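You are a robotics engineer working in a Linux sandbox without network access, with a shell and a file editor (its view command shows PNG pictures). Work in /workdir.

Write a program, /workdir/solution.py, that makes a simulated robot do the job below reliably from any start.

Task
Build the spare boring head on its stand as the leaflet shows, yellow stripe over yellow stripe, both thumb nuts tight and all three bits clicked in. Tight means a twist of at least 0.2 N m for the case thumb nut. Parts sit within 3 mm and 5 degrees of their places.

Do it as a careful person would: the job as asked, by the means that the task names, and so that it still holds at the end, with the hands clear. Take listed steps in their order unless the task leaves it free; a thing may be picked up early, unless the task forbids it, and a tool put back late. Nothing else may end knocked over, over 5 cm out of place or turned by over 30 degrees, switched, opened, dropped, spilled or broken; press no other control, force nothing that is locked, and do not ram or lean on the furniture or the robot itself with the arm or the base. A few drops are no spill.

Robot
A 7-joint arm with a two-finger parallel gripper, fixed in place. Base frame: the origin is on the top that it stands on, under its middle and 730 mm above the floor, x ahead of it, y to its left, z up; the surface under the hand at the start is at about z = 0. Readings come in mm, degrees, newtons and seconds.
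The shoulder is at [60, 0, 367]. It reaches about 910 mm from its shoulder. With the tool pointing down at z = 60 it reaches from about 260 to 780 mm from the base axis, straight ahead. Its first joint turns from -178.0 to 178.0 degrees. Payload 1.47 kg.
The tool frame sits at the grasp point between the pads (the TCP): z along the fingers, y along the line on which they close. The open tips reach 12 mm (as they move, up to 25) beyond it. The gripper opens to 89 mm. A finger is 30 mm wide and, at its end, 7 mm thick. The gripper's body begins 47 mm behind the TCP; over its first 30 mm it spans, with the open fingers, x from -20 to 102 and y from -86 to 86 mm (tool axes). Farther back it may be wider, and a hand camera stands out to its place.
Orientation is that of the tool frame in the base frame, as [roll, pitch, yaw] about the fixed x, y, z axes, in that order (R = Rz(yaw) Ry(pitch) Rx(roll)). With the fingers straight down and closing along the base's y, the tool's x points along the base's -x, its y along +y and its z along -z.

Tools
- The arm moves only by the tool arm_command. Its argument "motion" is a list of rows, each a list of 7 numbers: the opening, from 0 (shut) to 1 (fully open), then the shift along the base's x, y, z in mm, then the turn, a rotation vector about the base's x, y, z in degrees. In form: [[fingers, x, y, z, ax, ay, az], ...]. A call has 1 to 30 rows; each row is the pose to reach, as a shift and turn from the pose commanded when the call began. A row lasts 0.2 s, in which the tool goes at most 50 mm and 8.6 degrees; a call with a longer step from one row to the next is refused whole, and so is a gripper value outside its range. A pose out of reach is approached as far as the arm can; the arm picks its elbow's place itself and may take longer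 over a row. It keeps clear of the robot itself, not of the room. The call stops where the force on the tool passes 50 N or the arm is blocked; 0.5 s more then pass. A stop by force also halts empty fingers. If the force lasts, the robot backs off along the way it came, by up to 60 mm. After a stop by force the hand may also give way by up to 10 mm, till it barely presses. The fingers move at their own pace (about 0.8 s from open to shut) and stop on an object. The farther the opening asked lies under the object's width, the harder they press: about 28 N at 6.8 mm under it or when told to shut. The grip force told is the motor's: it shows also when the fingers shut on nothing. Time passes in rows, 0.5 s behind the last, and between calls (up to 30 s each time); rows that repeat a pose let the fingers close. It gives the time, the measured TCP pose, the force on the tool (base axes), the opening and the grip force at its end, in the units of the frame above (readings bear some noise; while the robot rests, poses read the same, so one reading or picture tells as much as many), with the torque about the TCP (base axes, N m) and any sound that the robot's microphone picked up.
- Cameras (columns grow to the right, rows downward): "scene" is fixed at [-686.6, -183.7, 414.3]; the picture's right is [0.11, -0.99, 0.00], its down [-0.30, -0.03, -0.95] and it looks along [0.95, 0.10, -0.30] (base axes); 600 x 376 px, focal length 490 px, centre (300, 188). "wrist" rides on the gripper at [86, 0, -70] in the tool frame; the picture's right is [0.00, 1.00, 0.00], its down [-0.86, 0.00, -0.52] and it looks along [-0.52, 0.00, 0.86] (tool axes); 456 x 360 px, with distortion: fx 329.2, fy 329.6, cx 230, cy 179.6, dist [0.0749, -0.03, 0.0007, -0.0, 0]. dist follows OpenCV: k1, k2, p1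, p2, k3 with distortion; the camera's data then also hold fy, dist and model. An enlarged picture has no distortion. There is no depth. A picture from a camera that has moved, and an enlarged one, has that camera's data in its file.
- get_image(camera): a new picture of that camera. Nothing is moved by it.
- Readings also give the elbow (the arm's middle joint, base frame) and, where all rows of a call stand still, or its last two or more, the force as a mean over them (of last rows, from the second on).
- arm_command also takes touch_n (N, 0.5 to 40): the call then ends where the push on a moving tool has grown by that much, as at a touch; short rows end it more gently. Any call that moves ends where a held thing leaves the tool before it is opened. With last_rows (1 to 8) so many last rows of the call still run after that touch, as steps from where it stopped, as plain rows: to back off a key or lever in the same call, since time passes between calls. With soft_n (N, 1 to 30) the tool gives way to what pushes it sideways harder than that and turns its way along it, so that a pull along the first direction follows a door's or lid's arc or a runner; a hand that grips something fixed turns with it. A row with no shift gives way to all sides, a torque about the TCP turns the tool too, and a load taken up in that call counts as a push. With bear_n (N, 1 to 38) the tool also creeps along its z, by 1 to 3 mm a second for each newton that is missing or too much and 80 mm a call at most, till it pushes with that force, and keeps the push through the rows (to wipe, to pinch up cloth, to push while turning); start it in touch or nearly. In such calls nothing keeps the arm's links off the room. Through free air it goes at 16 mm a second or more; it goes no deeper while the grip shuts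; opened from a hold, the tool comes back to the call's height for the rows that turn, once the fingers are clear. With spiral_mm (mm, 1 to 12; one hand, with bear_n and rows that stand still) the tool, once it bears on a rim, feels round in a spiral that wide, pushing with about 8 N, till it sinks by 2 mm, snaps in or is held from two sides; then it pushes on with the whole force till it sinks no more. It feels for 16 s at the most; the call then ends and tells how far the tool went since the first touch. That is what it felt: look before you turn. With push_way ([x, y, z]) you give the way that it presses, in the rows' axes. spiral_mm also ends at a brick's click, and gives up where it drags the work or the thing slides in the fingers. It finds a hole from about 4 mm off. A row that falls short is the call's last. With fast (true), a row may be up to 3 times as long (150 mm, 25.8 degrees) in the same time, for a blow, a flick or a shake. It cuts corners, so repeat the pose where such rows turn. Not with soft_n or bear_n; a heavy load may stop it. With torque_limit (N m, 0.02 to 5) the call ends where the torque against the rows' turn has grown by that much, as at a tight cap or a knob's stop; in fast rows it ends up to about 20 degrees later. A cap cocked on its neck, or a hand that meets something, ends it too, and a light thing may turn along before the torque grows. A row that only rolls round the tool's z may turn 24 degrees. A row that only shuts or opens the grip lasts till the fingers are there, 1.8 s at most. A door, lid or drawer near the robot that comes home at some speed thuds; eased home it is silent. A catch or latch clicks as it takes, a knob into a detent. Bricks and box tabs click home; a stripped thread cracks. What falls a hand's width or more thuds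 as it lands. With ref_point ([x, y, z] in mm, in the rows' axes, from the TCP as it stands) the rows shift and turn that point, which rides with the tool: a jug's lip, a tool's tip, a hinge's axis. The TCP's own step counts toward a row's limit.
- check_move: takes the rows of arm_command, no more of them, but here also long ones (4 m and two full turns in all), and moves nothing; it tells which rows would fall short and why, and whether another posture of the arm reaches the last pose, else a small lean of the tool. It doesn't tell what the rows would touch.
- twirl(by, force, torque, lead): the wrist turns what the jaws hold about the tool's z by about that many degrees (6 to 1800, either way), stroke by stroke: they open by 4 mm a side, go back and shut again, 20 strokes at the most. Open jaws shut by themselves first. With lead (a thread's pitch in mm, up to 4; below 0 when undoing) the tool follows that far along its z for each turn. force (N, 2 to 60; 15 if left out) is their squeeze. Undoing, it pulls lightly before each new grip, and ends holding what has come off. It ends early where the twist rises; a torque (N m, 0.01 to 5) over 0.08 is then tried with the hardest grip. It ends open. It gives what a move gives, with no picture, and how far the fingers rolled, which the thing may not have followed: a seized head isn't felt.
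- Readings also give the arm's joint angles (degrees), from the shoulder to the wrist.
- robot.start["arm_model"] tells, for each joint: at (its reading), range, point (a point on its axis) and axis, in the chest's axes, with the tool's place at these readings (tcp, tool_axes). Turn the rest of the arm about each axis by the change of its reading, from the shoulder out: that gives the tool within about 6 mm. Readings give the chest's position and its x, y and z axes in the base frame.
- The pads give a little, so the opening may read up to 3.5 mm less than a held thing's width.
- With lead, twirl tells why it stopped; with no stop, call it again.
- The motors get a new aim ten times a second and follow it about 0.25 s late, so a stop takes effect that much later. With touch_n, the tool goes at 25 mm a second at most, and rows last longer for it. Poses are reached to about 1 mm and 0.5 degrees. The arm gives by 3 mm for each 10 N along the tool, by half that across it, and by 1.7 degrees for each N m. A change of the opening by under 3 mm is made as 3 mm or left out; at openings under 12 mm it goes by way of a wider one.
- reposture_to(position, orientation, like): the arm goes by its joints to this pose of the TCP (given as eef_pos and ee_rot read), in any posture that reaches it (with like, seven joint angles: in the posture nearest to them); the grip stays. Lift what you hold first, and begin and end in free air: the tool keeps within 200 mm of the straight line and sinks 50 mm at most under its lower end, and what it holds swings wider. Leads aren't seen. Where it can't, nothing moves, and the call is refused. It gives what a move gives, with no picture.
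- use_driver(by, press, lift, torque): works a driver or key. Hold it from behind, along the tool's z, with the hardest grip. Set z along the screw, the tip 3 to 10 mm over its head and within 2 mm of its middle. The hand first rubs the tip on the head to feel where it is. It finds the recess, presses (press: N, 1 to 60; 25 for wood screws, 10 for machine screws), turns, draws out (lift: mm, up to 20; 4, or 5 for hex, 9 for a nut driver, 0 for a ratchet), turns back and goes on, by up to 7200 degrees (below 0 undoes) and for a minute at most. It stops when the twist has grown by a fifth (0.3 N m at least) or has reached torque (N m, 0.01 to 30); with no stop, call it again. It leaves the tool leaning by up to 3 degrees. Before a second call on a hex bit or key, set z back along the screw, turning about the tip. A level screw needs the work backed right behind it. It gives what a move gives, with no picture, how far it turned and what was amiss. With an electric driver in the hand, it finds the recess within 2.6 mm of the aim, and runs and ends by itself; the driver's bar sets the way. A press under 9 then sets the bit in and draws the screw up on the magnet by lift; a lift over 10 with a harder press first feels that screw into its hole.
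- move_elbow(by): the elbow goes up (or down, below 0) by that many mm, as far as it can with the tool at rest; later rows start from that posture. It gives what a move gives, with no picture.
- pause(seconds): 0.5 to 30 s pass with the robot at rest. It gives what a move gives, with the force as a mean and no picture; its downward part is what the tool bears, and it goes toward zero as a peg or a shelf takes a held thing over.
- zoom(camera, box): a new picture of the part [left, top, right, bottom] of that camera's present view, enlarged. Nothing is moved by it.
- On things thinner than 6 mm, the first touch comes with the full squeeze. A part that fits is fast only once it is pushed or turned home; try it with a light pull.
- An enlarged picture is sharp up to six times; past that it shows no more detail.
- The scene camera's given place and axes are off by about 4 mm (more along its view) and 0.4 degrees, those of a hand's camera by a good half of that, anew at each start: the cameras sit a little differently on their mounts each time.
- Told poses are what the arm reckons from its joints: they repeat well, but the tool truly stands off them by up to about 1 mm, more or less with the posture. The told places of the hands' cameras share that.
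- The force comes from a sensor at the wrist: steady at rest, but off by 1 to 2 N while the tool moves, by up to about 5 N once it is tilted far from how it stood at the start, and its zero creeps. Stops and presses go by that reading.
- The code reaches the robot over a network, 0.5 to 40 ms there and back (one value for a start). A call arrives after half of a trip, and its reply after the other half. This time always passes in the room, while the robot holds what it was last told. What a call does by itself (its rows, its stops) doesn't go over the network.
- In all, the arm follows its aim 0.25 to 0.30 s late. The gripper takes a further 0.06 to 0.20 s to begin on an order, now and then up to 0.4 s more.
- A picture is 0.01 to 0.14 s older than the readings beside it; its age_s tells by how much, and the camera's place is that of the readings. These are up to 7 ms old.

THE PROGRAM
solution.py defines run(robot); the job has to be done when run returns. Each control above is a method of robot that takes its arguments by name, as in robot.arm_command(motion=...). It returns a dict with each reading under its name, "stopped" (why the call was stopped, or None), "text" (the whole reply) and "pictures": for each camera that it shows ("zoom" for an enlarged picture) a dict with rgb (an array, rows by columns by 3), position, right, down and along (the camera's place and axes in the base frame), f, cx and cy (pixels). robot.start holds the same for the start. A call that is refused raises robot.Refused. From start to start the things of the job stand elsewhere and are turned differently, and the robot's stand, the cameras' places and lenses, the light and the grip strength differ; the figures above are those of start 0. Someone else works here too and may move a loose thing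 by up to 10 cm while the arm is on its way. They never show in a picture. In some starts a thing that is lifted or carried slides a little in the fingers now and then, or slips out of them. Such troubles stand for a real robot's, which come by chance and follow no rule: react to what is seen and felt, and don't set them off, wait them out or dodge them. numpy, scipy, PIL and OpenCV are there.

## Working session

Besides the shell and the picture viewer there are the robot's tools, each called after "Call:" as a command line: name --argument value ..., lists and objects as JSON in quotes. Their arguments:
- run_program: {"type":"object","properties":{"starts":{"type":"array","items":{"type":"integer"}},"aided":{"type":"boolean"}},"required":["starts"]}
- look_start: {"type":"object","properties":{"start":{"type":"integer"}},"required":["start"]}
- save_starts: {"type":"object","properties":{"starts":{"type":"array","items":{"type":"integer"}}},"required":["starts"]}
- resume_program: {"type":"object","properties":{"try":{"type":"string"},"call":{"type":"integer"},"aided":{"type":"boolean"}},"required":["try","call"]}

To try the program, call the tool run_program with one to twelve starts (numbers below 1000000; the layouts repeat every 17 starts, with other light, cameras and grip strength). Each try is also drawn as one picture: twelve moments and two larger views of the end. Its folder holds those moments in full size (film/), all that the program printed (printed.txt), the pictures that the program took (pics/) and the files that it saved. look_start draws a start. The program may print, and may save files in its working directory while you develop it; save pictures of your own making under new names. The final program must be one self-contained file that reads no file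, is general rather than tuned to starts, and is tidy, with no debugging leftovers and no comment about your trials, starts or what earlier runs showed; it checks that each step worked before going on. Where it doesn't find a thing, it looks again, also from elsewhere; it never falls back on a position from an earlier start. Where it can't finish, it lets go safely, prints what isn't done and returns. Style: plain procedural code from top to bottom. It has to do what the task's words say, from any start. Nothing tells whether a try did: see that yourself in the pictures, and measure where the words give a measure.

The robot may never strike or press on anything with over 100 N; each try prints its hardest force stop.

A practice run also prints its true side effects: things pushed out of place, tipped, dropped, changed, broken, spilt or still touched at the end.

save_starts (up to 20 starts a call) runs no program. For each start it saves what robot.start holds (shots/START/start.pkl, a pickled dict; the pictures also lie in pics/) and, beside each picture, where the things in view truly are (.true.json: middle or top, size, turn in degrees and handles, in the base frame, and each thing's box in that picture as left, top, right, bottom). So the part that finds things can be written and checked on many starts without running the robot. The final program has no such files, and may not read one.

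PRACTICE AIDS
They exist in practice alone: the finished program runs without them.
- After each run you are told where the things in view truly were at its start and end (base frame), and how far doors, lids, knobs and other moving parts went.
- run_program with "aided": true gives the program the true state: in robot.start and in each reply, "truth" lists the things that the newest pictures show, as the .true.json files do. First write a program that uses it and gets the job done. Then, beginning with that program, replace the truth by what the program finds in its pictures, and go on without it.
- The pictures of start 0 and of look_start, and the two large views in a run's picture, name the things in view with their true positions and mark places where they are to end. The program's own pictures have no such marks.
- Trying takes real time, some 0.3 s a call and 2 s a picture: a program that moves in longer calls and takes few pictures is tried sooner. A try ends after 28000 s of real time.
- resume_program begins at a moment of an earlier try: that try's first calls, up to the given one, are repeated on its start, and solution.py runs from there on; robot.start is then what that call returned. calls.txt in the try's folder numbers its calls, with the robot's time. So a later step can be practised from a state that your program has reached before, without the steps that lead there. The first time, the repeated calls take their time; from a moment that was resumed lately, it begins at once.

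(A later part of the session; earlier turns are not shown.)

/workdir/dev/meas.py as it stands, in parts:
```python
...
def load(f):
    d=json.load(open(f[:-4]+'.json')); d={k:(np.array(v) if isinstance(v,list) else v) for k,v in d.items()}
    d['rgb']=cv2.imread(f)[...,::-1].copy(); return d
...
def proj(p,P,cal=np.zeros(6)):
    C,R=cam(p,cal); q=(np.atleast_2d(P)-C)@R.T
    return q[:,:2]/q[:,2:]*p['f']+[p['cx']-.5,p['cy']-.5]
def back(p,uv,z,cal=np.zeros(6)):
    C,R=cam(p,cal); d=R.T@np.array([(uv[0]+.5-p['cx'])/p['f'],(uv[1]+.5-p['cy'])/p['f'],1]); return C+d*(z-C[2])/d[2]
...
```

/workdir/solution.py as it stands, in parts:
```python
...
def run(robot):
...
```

View /workdir/pics/m.png

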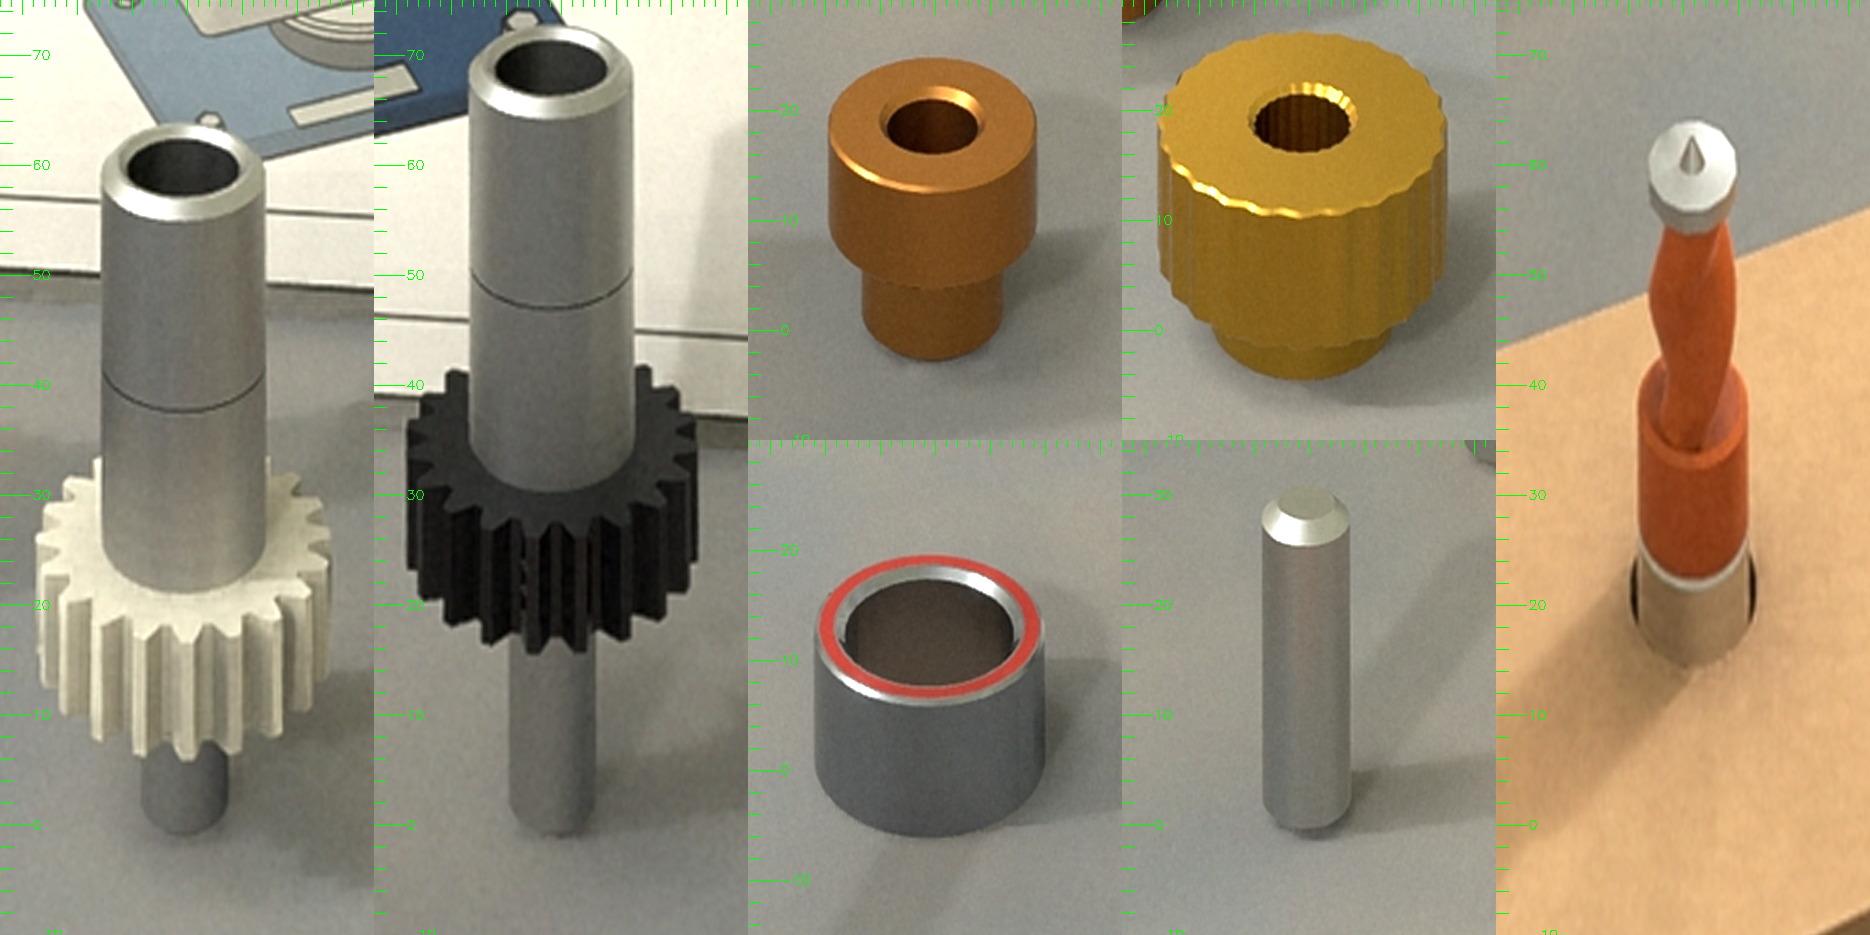

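```bash
cd /workdir/dev; cat > m3.py <<'EOF'
from meas import *
L=lambda s: load(f'../shots/{s}/pics/000_scene.png')
def draw(s,out):
    p=L(s); im=cv2.resize(p['rgb'],None,fx=1.6,fy=1.6,interpolation=cv2.INTER_CUBIC)
    def ln(a,b,c=(0,255,0)):
        u=(proj(p,np.array([a,b],float))+.5)*1.6-.5; cv2.line(im,tuple(u[0].round().astype(int)),tuple(u[1].round().astype(int)),c,1,cv2.LINE_AA)
    x0,x1,y0,y1,z0,z1=-200,140,-170,170,60,100
    c=[(x0,y0),(x1,y0),(x1,y1),(x0,y1)]
    for i in range(4):
        for z in (z0,z1): ln((*c[i],z),(*c[(i+1)%4],z))
        ln((*c[i],z0),(*c[i],z1))
    return im
for s,pts in ((8,[(470,153),(421,275),(530,321),(521,296)]),(13,[(386,222),(456,337),(472,172),(464,312)]),(5,[(672,341),(589,266)]),(9,[(213,269),(371,320),(295,369)]),(0,[(52,273),(304,285),(318,211),(135,205),(97,266)]),(7,[(101,235),(260,232),(261,169),(157,177)]),(16,[(37,303),(271,298),(264,205),(129,213)])):
    print(s,[back(L(s),u,100).round()[:2].tolist() for u in pts])
cv2.imwrite('../pics/m.png',np.vstack([np.hstack([draw(0,0),draw(16,0)]),np.hstack([draw(4,0),draw(13,0)])])[...,::-1])
EOF
python3 m3.py
```

```text
8 [[136.0, -137.0], [136.0, 220.0], [-127.0, 210.0], [-91.0, 164.0]]
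13 [[132.0, 218.0], [-135.0, 208.0], [155.0, -18.0], [-101.0, 168.0]]
5 [[-657.0, -345.0], [-453.0, -372.0]]
9 [[136.0, 214.0], [-87.0, -21.0], [-104.0, 150.0]]
0 [[-124.0, 218.0], [-120.0, -128.0], [158.0, -126.0], [153.0, 223.0], [-97.0, 167.0]]
7 [[-122.0, -148.0], [140.0, -157.0], [141.0, 195.0], [-94.0, 152.0]]
16 [[-126.0, -131.0], [144.0, -148.0], [147.0, 198.0], [-95.0, 178.0]]
```

View /workdir/pics/m.png

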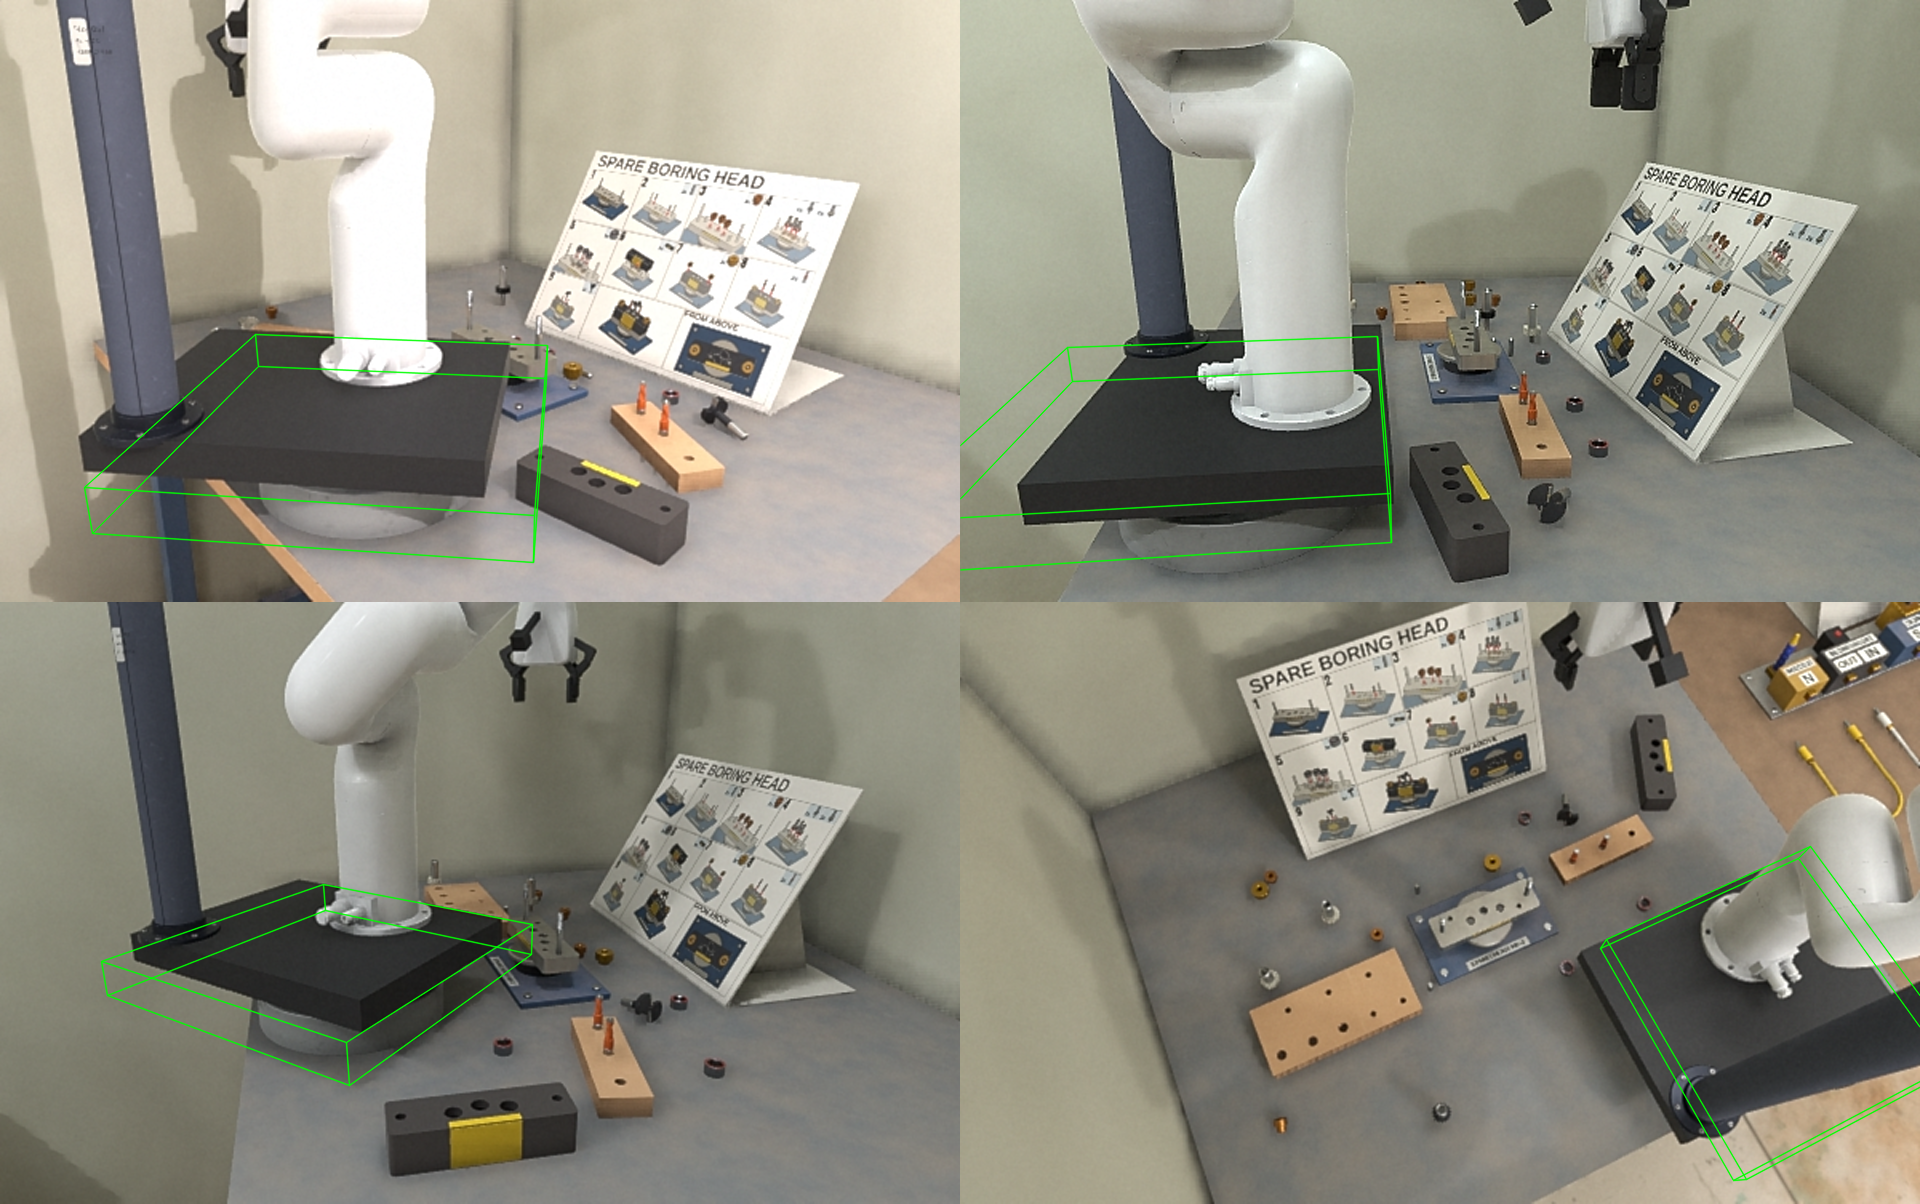

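```bash
cd /workdir; df -h . | tail -1; mkdir -p src; cat > src/a_head.py <<'EOF'
"""Builds the spare boring head on its stand, step by step as the leaflet shows.

Lengths are in mm, angles in degrees, forces in newtons, all in the base frame.
"""
import cv2
import numpy as np
from scipy import ndimage
from scipy.optimize import least_squares
from scipy.spatial.transform import Rotation

UP = np.array([0.0, 0.0, 1.0])

# What is known about the robot and the room during one run.
W = {}


# ---------------------------------------------------------------- small geometry

def unit(v):
    v = np.asarray(v, float)
    return v / np.maximum(np.linalg.norm(v, axis=-1, keepdims=True), 1e-9)


def turn(vector):
    """Rotation matrix of a rotation vector in degrees."""
    return Rotation.from_rotvec(vector, degrees=True).as_matrix()


def turn_of(matrix):
    return Rotation.from_matrix(matrix).as_rotvec(degrees=True)


def about_z(angle):
    return turn([0.0, 0.0, angle])


def heading(angle):
    return np.array([np.cos(np.radians(angle)), np.sin(np.radians(angle)), 0.0])


def bearing_of(v):
    return np.degrees(np.arctan2(v[..., 1], v[..., 0]))


def wrap(angle):
    return (angle + 180.0) % 360.0 - 180.0


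def angle_between(a, b):
    return np.degrees(np.arccos(np.clip(np.sum(unit(a) * unit(b), axis=-1), -1.0, 1.0)))


def frame_along(axis):
    """A rotation whose z is the given axis."""
    z = unit(axis)
    y = unit(np.cross(z, [1.0, 0.0, 0.0] if abs(z[2]) > 0.9 else -UP))
    return np.column_stack([np.cross(y, z), y, z])


def pointing_down(yaw, tilt=0.0):
    """Tool axes with the fingers down and the camera towards yaw; tilt leans the fingers towards it."""
    return about_z(yaw) @ turn([180.0, 0.0, 0.0]) @ turn([0.0, tilt, 0.0])
EOF
cat > src/c_arm.py <<'EOF'


# ---------------------------------------------------------------- the arm's model

COLUMN = np.array([60.0, 0.0, 0.0])


def learn_arm(start):
    model = start["arm_model"]
    chest = np.array(start["chest position"])
    W["zero"] = np.array(model["at"])
    W["limits"] = np.array(model["range"])
    W["axes"] = unit(model["axis"])
    W["pivots"] = np.array(model["point"]) + chest
    W["tcp"] = np.array(model["tcp"]) + chest
    W["tool"] = Rotation.from_matrix(np.array(model["tool_axes"]).T).as_matrix()


def forward(q):
    """TCP, tool axes, joint pivots and joint axes for rows of joint angles."""
    q = np.atleast_2d(q)
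    rot, shift = np.tile(np.eye(3), (len(q), 1, 1)), np.zeros((len(q), 3))
    pivots, axes = [], []
    for j in range(7):
        pivot = shift + rot @ W["pivots"][j]
        pivots.append(pivot)
        axes.append(rot @ W["axes"][j])
        rot = rot @ turn((q[:, j] - W["zero"][j])[:, None] * W["axes"][j])
        shift = pivot - rot @ W["pivots"][j]
    return shift + rot @ W["tcp"], rot @ W["tool"], np.stack(pivots, 1), np.stack(axes, 1)


def inverse(p, rot, near=None):
    """Elbow-up joint angles for rows of poses, and which of them are comfortably in reach."""
    p, rot = np.atleast_2d(p), np.reshape(rot, (-1, 3, 3))
    if near is None:
        azimuth = bearing_of(p - 247.0 * rot[:, :, 2] - COLUMN)
        q = np.tile([0.0, 10.0, 0.0, 125.0, 0.0, 45.0, 0.0], (len(p), 1))
        q[:, 0] = azimuth
        q[:, 6] = wrap(azimuth - bearing_of(np.cross(rot[:, :, 1], -UP)))
    else:
        q = np.array(np.broadcast_to(near, (len(p), 7)), float)
    free = [0, 1, 3, 4, 5, 6]
    busy = np.arange(len(p))
    for _ in range(25):
        tcp, tool, pivots, axes = forward(q[busy])
        miss = np.hstack([(p[busy] - tcp) / 300.0, np.radians(turn_of(rot[busy] @ tool.transpose(0, 2, 1)))])
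        jac = np.concatenate([np.cross(axes, tcp[:, None] - pivots) / 300.0, axes], axis=2)[:, free]
        step = np.linalg.solve(jac @ jac.transpose(0, 2, 1) + 1e-3 * np.eye(6), jac @ miss[:, :, None])[:, :, 0]
        step *= np.minimum(1.0, 0.5 / np.maximum(np.abs(step).max(axis=1, keepdims=True), 1e-9))
        q[busy[:, None], free] += np.degrees(step)
        busy = busy[np.linalg.norm(miss, axis=1) > 1e-3]
        if not len(busy):
            break
    if near is None:
        q[:, [0, 4, 6]] = wrap(q[:, [0, 4, 6]])
    good = np.all((q > W["limits"][:, 0] + 4.0) & (q < W["limits"][:, 1] - 4.0), axis=1)
    good &= (q[:, 3] > 38.0) & (np.abs(q[:, 5]) > 12.0)
    good[busy] = False
    return q, good
EOF
cat > dev/t1.py <<'EOF'
import pickle
exec(open('/workdir/src/a_head.py').read()+open('/workdir/src/c_arm.py').read())
np.set_printoptions(suppress=True,precision=1,linewidth=150)
d=pickle.load(open('/workdir/shots/0/start.pkl','rb')); learn_arm(d)
for s in (1,4,5):
    e=pickle.load(open(f'/workdir/shots/{s}/start.pkl','rb')); print(forward(e['joint angles'])[0],e['eef_pos'])
for p,R in (([360,0,420],pointing_down(0)),([310,0,430],pointing_down(160)),([290,0,450],pointing_down(-90)),([837,181,27],pointing_down(13,25)),([837,181,27],pointing_down(13,18)),([800,0,27],pointing_down(0,0)),([184,60,27],pointing_down(26)),([400,-258,150],pointing_down(90,45)),([400,-258,150],pointing_down(-90,-45))):
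    q,g=inverse(p,R); pv=forward(q)[2][0]; print(p,q,g,pv[3],np.linalg.norm(pv[5]-pv[1]).round())
for j4 in (10,15,20,25,30,40,50): pv=forward([0,0,0,j4,0,45,0])[2][0]; print(j4,np.linalg.norm(pv[5]-pv[1]).round())
EOF
python3 dev/t1.py
```

```text
/dev/vda        252G  1.5G   80G   2% /
[[ 467.2 -219.9  358.6]] [467.1, -219.6, 358.6]
[[521.7   1.6 361.5]] [521.6, 2.1, 361.9]
[[458.5 -63.3 299.7]] [458.5, -63.4, 300.1]
[360, 0, 420] [[  0.  -35.2   0.  133.   -0.   82.2   0. ]] [ True] [-65.8  -0.1 636.6] 374.0
[310, 0, 430] [[   0.   -45.2    0.   137.1   -0.    88.1 -160. ]] [ True] [-110.8   -0.2  610.6] 356.0
[290, 0, 450] [[  0.  -48.3   0.  135.2  -0.   93.1  90. ]] [ True] [-123.8   -0.2  601. ] 364.0
[837, 181, 27] [[13.1 84.1  0.  39.6 -0.1 31.2  0.2]] [ True] [349.1  67.4 344.5] 642.0
[837, 181, 27] [[13.1 98.1  0.   9.9 -0.  53.7  0.2]] [False] [335.2  64.1 273.3] 645.0
[800, 0, 27] [[ 0.  75.8  0.  45.3  0.  58.3  0. ]] [False] [356.9  -0.  387.8] 637.0
[184, 60, 27] [[ 25.9  26.7   0.  185.5  -0.  -32.2  -0.1]] [False] [220.6  77.8 605.1] 112.0
[400, -258, 150] [[ -51.2   34.2    0.   104.6   26.7   80.3 -155.2]] [ True] [ 190.3 -162.3  579.8] 492.0
[400, -258, 150] [[-51.2  34.2   0.  104.6  26.7  80.3  24.8]] [ True] [ 190.3 -162.3  579.7] 492.0
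10 645.0
15 647.0
20 649.0
25 649.0
30 648.0
40 642.0
50 631.0
```

```bash
cd /workdir; sed -i 's/(q\[:, 3\] > 38.0)/(q[:, 3] > 36.0)/' src/c_arm.py; cat src/a_head.py src/c_arm.py > solution.py; cat >> solution.py <<'EOF'
import pickle
def swing(robot,q):
    p,R,_,_=forward(q)
    return robot.reposture_to(position=p[0].tolist(),orientation=Rotation.from_matrix(R[0]).as_euler('xyz',degrees=True).tolist(),like=[float(v) for v in q])
def run(robot):
    learn_arm(robot.start)
    p=np.array(robot.start['eef_pos']); az=float(np.clip(bearing_of(p-COLUMN),-50,50))
    sign=np.sign(robot.start['joint angles'][6])
    q,g=inverse(COLUMN+240*heading(az)+450*UP,pointing_down(az)); q=q[0]
    out=[]
    for k in range(9):
        q[6]=sign*(168-42*k)
        r=swing(robot,q)
        if k in(0,8) or r['stopped']: print(r['time_s'],r['joint angles'],q.round(1),r['stopped'],[l for l in r['text'].split('\n') if 'leant' in l or 'press' in l])
        for y in (0,180):
            for x in (0,228):
                z=robot.zoom(camera='wrist',box=[x,y,x+228,y+180]); out.append(dict(pic=z['pictures']['zoom'],truth=z.get('truth'),p=r['eef_pos'],rot=r['ee_rot'],k=k))
    pickle.dump(out,open('pano.pkl','wb'))
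EOF
```

```text
(no output)
```

Call:
run_program --starts '[2,34]' --aided true

```text
start 2: the program ran to its end; ended at 15 s after 45 calls; force stops 0; side effects: none; picture: runs/010_start2/film.png
truly, at the start (base frame, mm): bronze bush middle [837.0, 181.0, 9.0], turned 68.0 degrees; side spindle middle [471.0, 75.0, 30.0], turned -169.0 degrees; needle bearing middle [365.0, 46.0, 6.0], turned -42.0 degrees; bronze bush middle [602.0, 285.0, 9.0], turned 49.0 degrees; drive spindle middle [685.0, 72.0, 34.0], turned -57.0 degrees; bronze bush middle [512.0, 128.0, 9.0], turned 84.0 degrees; side spindle middle [612.0, 323.0, 30.0], turned 179.0 degrees; dowel pin middle [709.0, 34.0, 14.0], turned -32.0 degrees; dowel pin middle [377.0, 94.0, 24.0], turned -167.0 degrees; gear case middle [190.0, 306.0, 20.0], turned 150.0 degrees; case thumb nut middle [745.0, 303.0, 9.0], turned -126.0 degrees; case thumb nut middle [832.0, 224.0, 9.0], turned -84.0 degrees; hinge cup bit middle [27.0, 237.0, 12.0], turned -160.0 degrees; spindle holder middle [655.0, 187.0, 14.0], turned -180.0 degrees; bit holder middle [171.0, 125.0, 11.0], turned 178.0 degrees; leaflet middle [403.0, -156.0, 133.0], turned -173.0 degrees
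truly, at the end (base frame, mm): bronze bush middle [837.0, 181.0, 9.0], turned 68.0 degrees; side spindle middle [471.0, 75.0, 30.0], turned -169.0 degrees; needle bearing middle [365.0, 46.0, 6.0], turned -42.0 degrees; bronze bush middle [602.0, 285.0, 9.0], turned 49.0 degrees; drive spindle middle [685.0, 72.0, 34.0], turned -57.0 degrees; bronze bush middle [512.0, 128.0, 9.0], turned 84.0 degrees; side spindle middle [612.0, 323.0, 30.0], turned 179.0 degrees; dowel pin middle [709.0, 34.0, 14.0], turned -32.0 degrees; dowel pin middle [377.0, 94.0, 24.0], turned -167.0 degrees; gear case middle [190.0, 306.0, 20.0], turned 150.0 degrees; case thumb nut middle [745.0, 303.0, 9.0], turned -126.0 degrees; case thumb nut middle [832.0, 224.0, 9.0], turned -84.0 degrees; dowel drill middle [224.0, 123.0, 34.0], turned 88.0 degrees; hinge cup bit middle [27.0, 237.0, 12.0], turned -160.0 degrees; bit holder middle [171.0, 125.0, 11.0], turned 178.0 degrees
1.4 [31.9, -46.6, -1.3, 134.6, -0.9, 91.8, -166.6] [  29.8  -46.3    0.   134.3   -0.    92.  -168. ] None []
15.3 [27.9, -46.3, 1.3, 134.3, 0.7, 92.1, 166.9] [ 29.8 -46.3   0.  134.3  -0.   92.  168. ] None []

start 34: the program ran to its end; ended at 16 s after 45 calls; force stops 0; side effects: none; picture: runs/010_start34/film.png
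truly, at the start (base frame, mm): bronze bush middle [468.0, 280.0, 9.0], turned 143.0 degrees; side spindle middle [404.0, 293.0, 11.0], turned 126.0 degrees; needle bearing middle [348.0, -170.0, 6.0], turned 176.0 degrees; drive spindle middle [585.0, -86.0, 34.0], turned 40.0 degrees; needle bearing middle [392.0, -119.0, 6.0], turned 123.0 degrees; bronze bush middle [362.0, -109.0, 9.0], turned -12.0 degrees; side spindle middle [250.0, 269.0, 30.0], turned -45.0 degrees; needle bearing middle [222.0, -326.0, 6.0], turned -20.0 degrees; gear case middle [-50.0, -226.0, 20.0], turned 55.0 degrees; case thumb nut middle [282.0, -204.0, 9.0], turned 119.0 degrees; case thumb nut middle [515.0, 93.0, 9.0], turned -140.0 degrees; dowel drill middle [138.0, -281.0, 34.0], turned 112.0 degrees; hinge cup bit middle [148.0, -380.0, 12.0], turned -149.0 degrees; dowel drill middle [88.0, -301.0, 34.0], turned 112.0 degrees; spindle holder middle [294.0, 156.0, 14.0], turned -103.0 degrees; leaflet middle [405.0, -349.0, 133.0], turned -133.0 degrees
truly, at the end (base frame, mm): bronze bush middle [468.0, 280.0, 9.0], turned 143.0 degrees; side spindle middle [404.0, 293.0, 11.0], turned 126.0 degrees; needle bearing middle [348.0, -170.0, 6.0], turned 176.0 degrees; bronze bush middle [369.0, -48.0, 9.0], turned 49.0 degrees; drive spindle middle [585.0, -86.0, 34.0], turned 40.0 degrees; needle bearing middle [392.0, -119.0, 6.0], turned 123.0 degrees; bronze bush middle [362.0, -109.0, 9.0], turned -12.0 degrees; side spindle middle [250.0, 269.0, 30.0], turned -45.0 degrees; needle bearing middle [222.0, -326.0, 6.0], turned -20.0 degrees; dowel pin middle [292.0, -220.0, 4.0], turned -48.0 degrees; gear case middle [-50.0, -226.0, 20.0], turned 55.0 degrees;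 case thumb nut middle [282.0, -204.0, 9.0], turned 119.0 degrees; case thumb nut middle [515.0, 93.0, 9.0], turned -140.0 degrees; dowel drill middle [138.0, -281.0, 34.0], turned 112.0 degrees; hinge cup bit middle [148.0, -380.0, 12.0], turned -149.0 degrees; dowel drill middle [88.0, -301.0, 34.0], turned 112.0 degrees
3.0 [-2.8, -46.6, 0.1, 134.5, 0.0, 91.8, 168.2] [ -2.6 -46.2   0.  134.2   0.   92.  168. ] None []
15.6 [0.6, -46.4, -1.9, 134.4, -1.4, 91.9, -166.1] [  -2.6  -46.2    0.   134.2    0.    92.  -168. ] None []
```

```bash
cd /workdir; ls runs/010_start2 | head -20; cat > dev/t2.py <<'EOF'
import pickle,sys
exec(open('/workdir/src/a_head.py').read())
def mosaic(run,step=2.5):
    D=pickle.load(open(f'/workdir/runs/{run}/pano.pkl','rb'))
    X,Y=np.meshgrid(np.arange(-400,1100,step),np.arange(800,-800,-step)); P=np.stack([X,Y,0*X],-1)
    out=np.zeros((*X.shape,3)); best=np.full(X.shape,1e9)
    for d in D:
        p=d['pic']; R=np.array([p['right'],p['down'],p['along']]); q=(P-p['position'])@R.T
        u=q[...,0]/q[...,2]*p['f']+p['cx']; v=q[...,1]/q[...,2]*p['f']+p['cy']
        a,b=q[...,0]/q[...,2],q[...,1]/q[...,2]
        ok=(q[...,2]>0)&(u>0)&(u<455)&(v>0)&(v<359)&~((b>0.16)&(np.abs(a)>0.36))
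        c=np.abs(a); ok&=c<best; best[ok]=c[ok]
        out[ok]=cv2.remap(p['rgb'],u.astype(np.float32),v.astype(np.float32),cv2.INTER_LINEAR)[ok]
    return out
ms=[mosaic(r) for r in sys.argv[1:]]
ch=[np.clip(128+600*np.log((m+2)/(m.mean(2,keepdims=True)+2)),0,255) for m in ms]
cv2.imwrite('/workdir/pics/m.png',np.vstack([np.hstack(ms),np.hstack(ch)])[...,::-1])
EOF
python3 dev/t2.py 010_start2 010_start34
```

```text
calls.txt
film
film.png
pano.pkl
pics
printed.txt
solution.py[ WARN:0@0.937] global loadsave.cpp:1063 imwrite_ Unsupported depth image for selected encoder is fallbacked to CV_8U.
```

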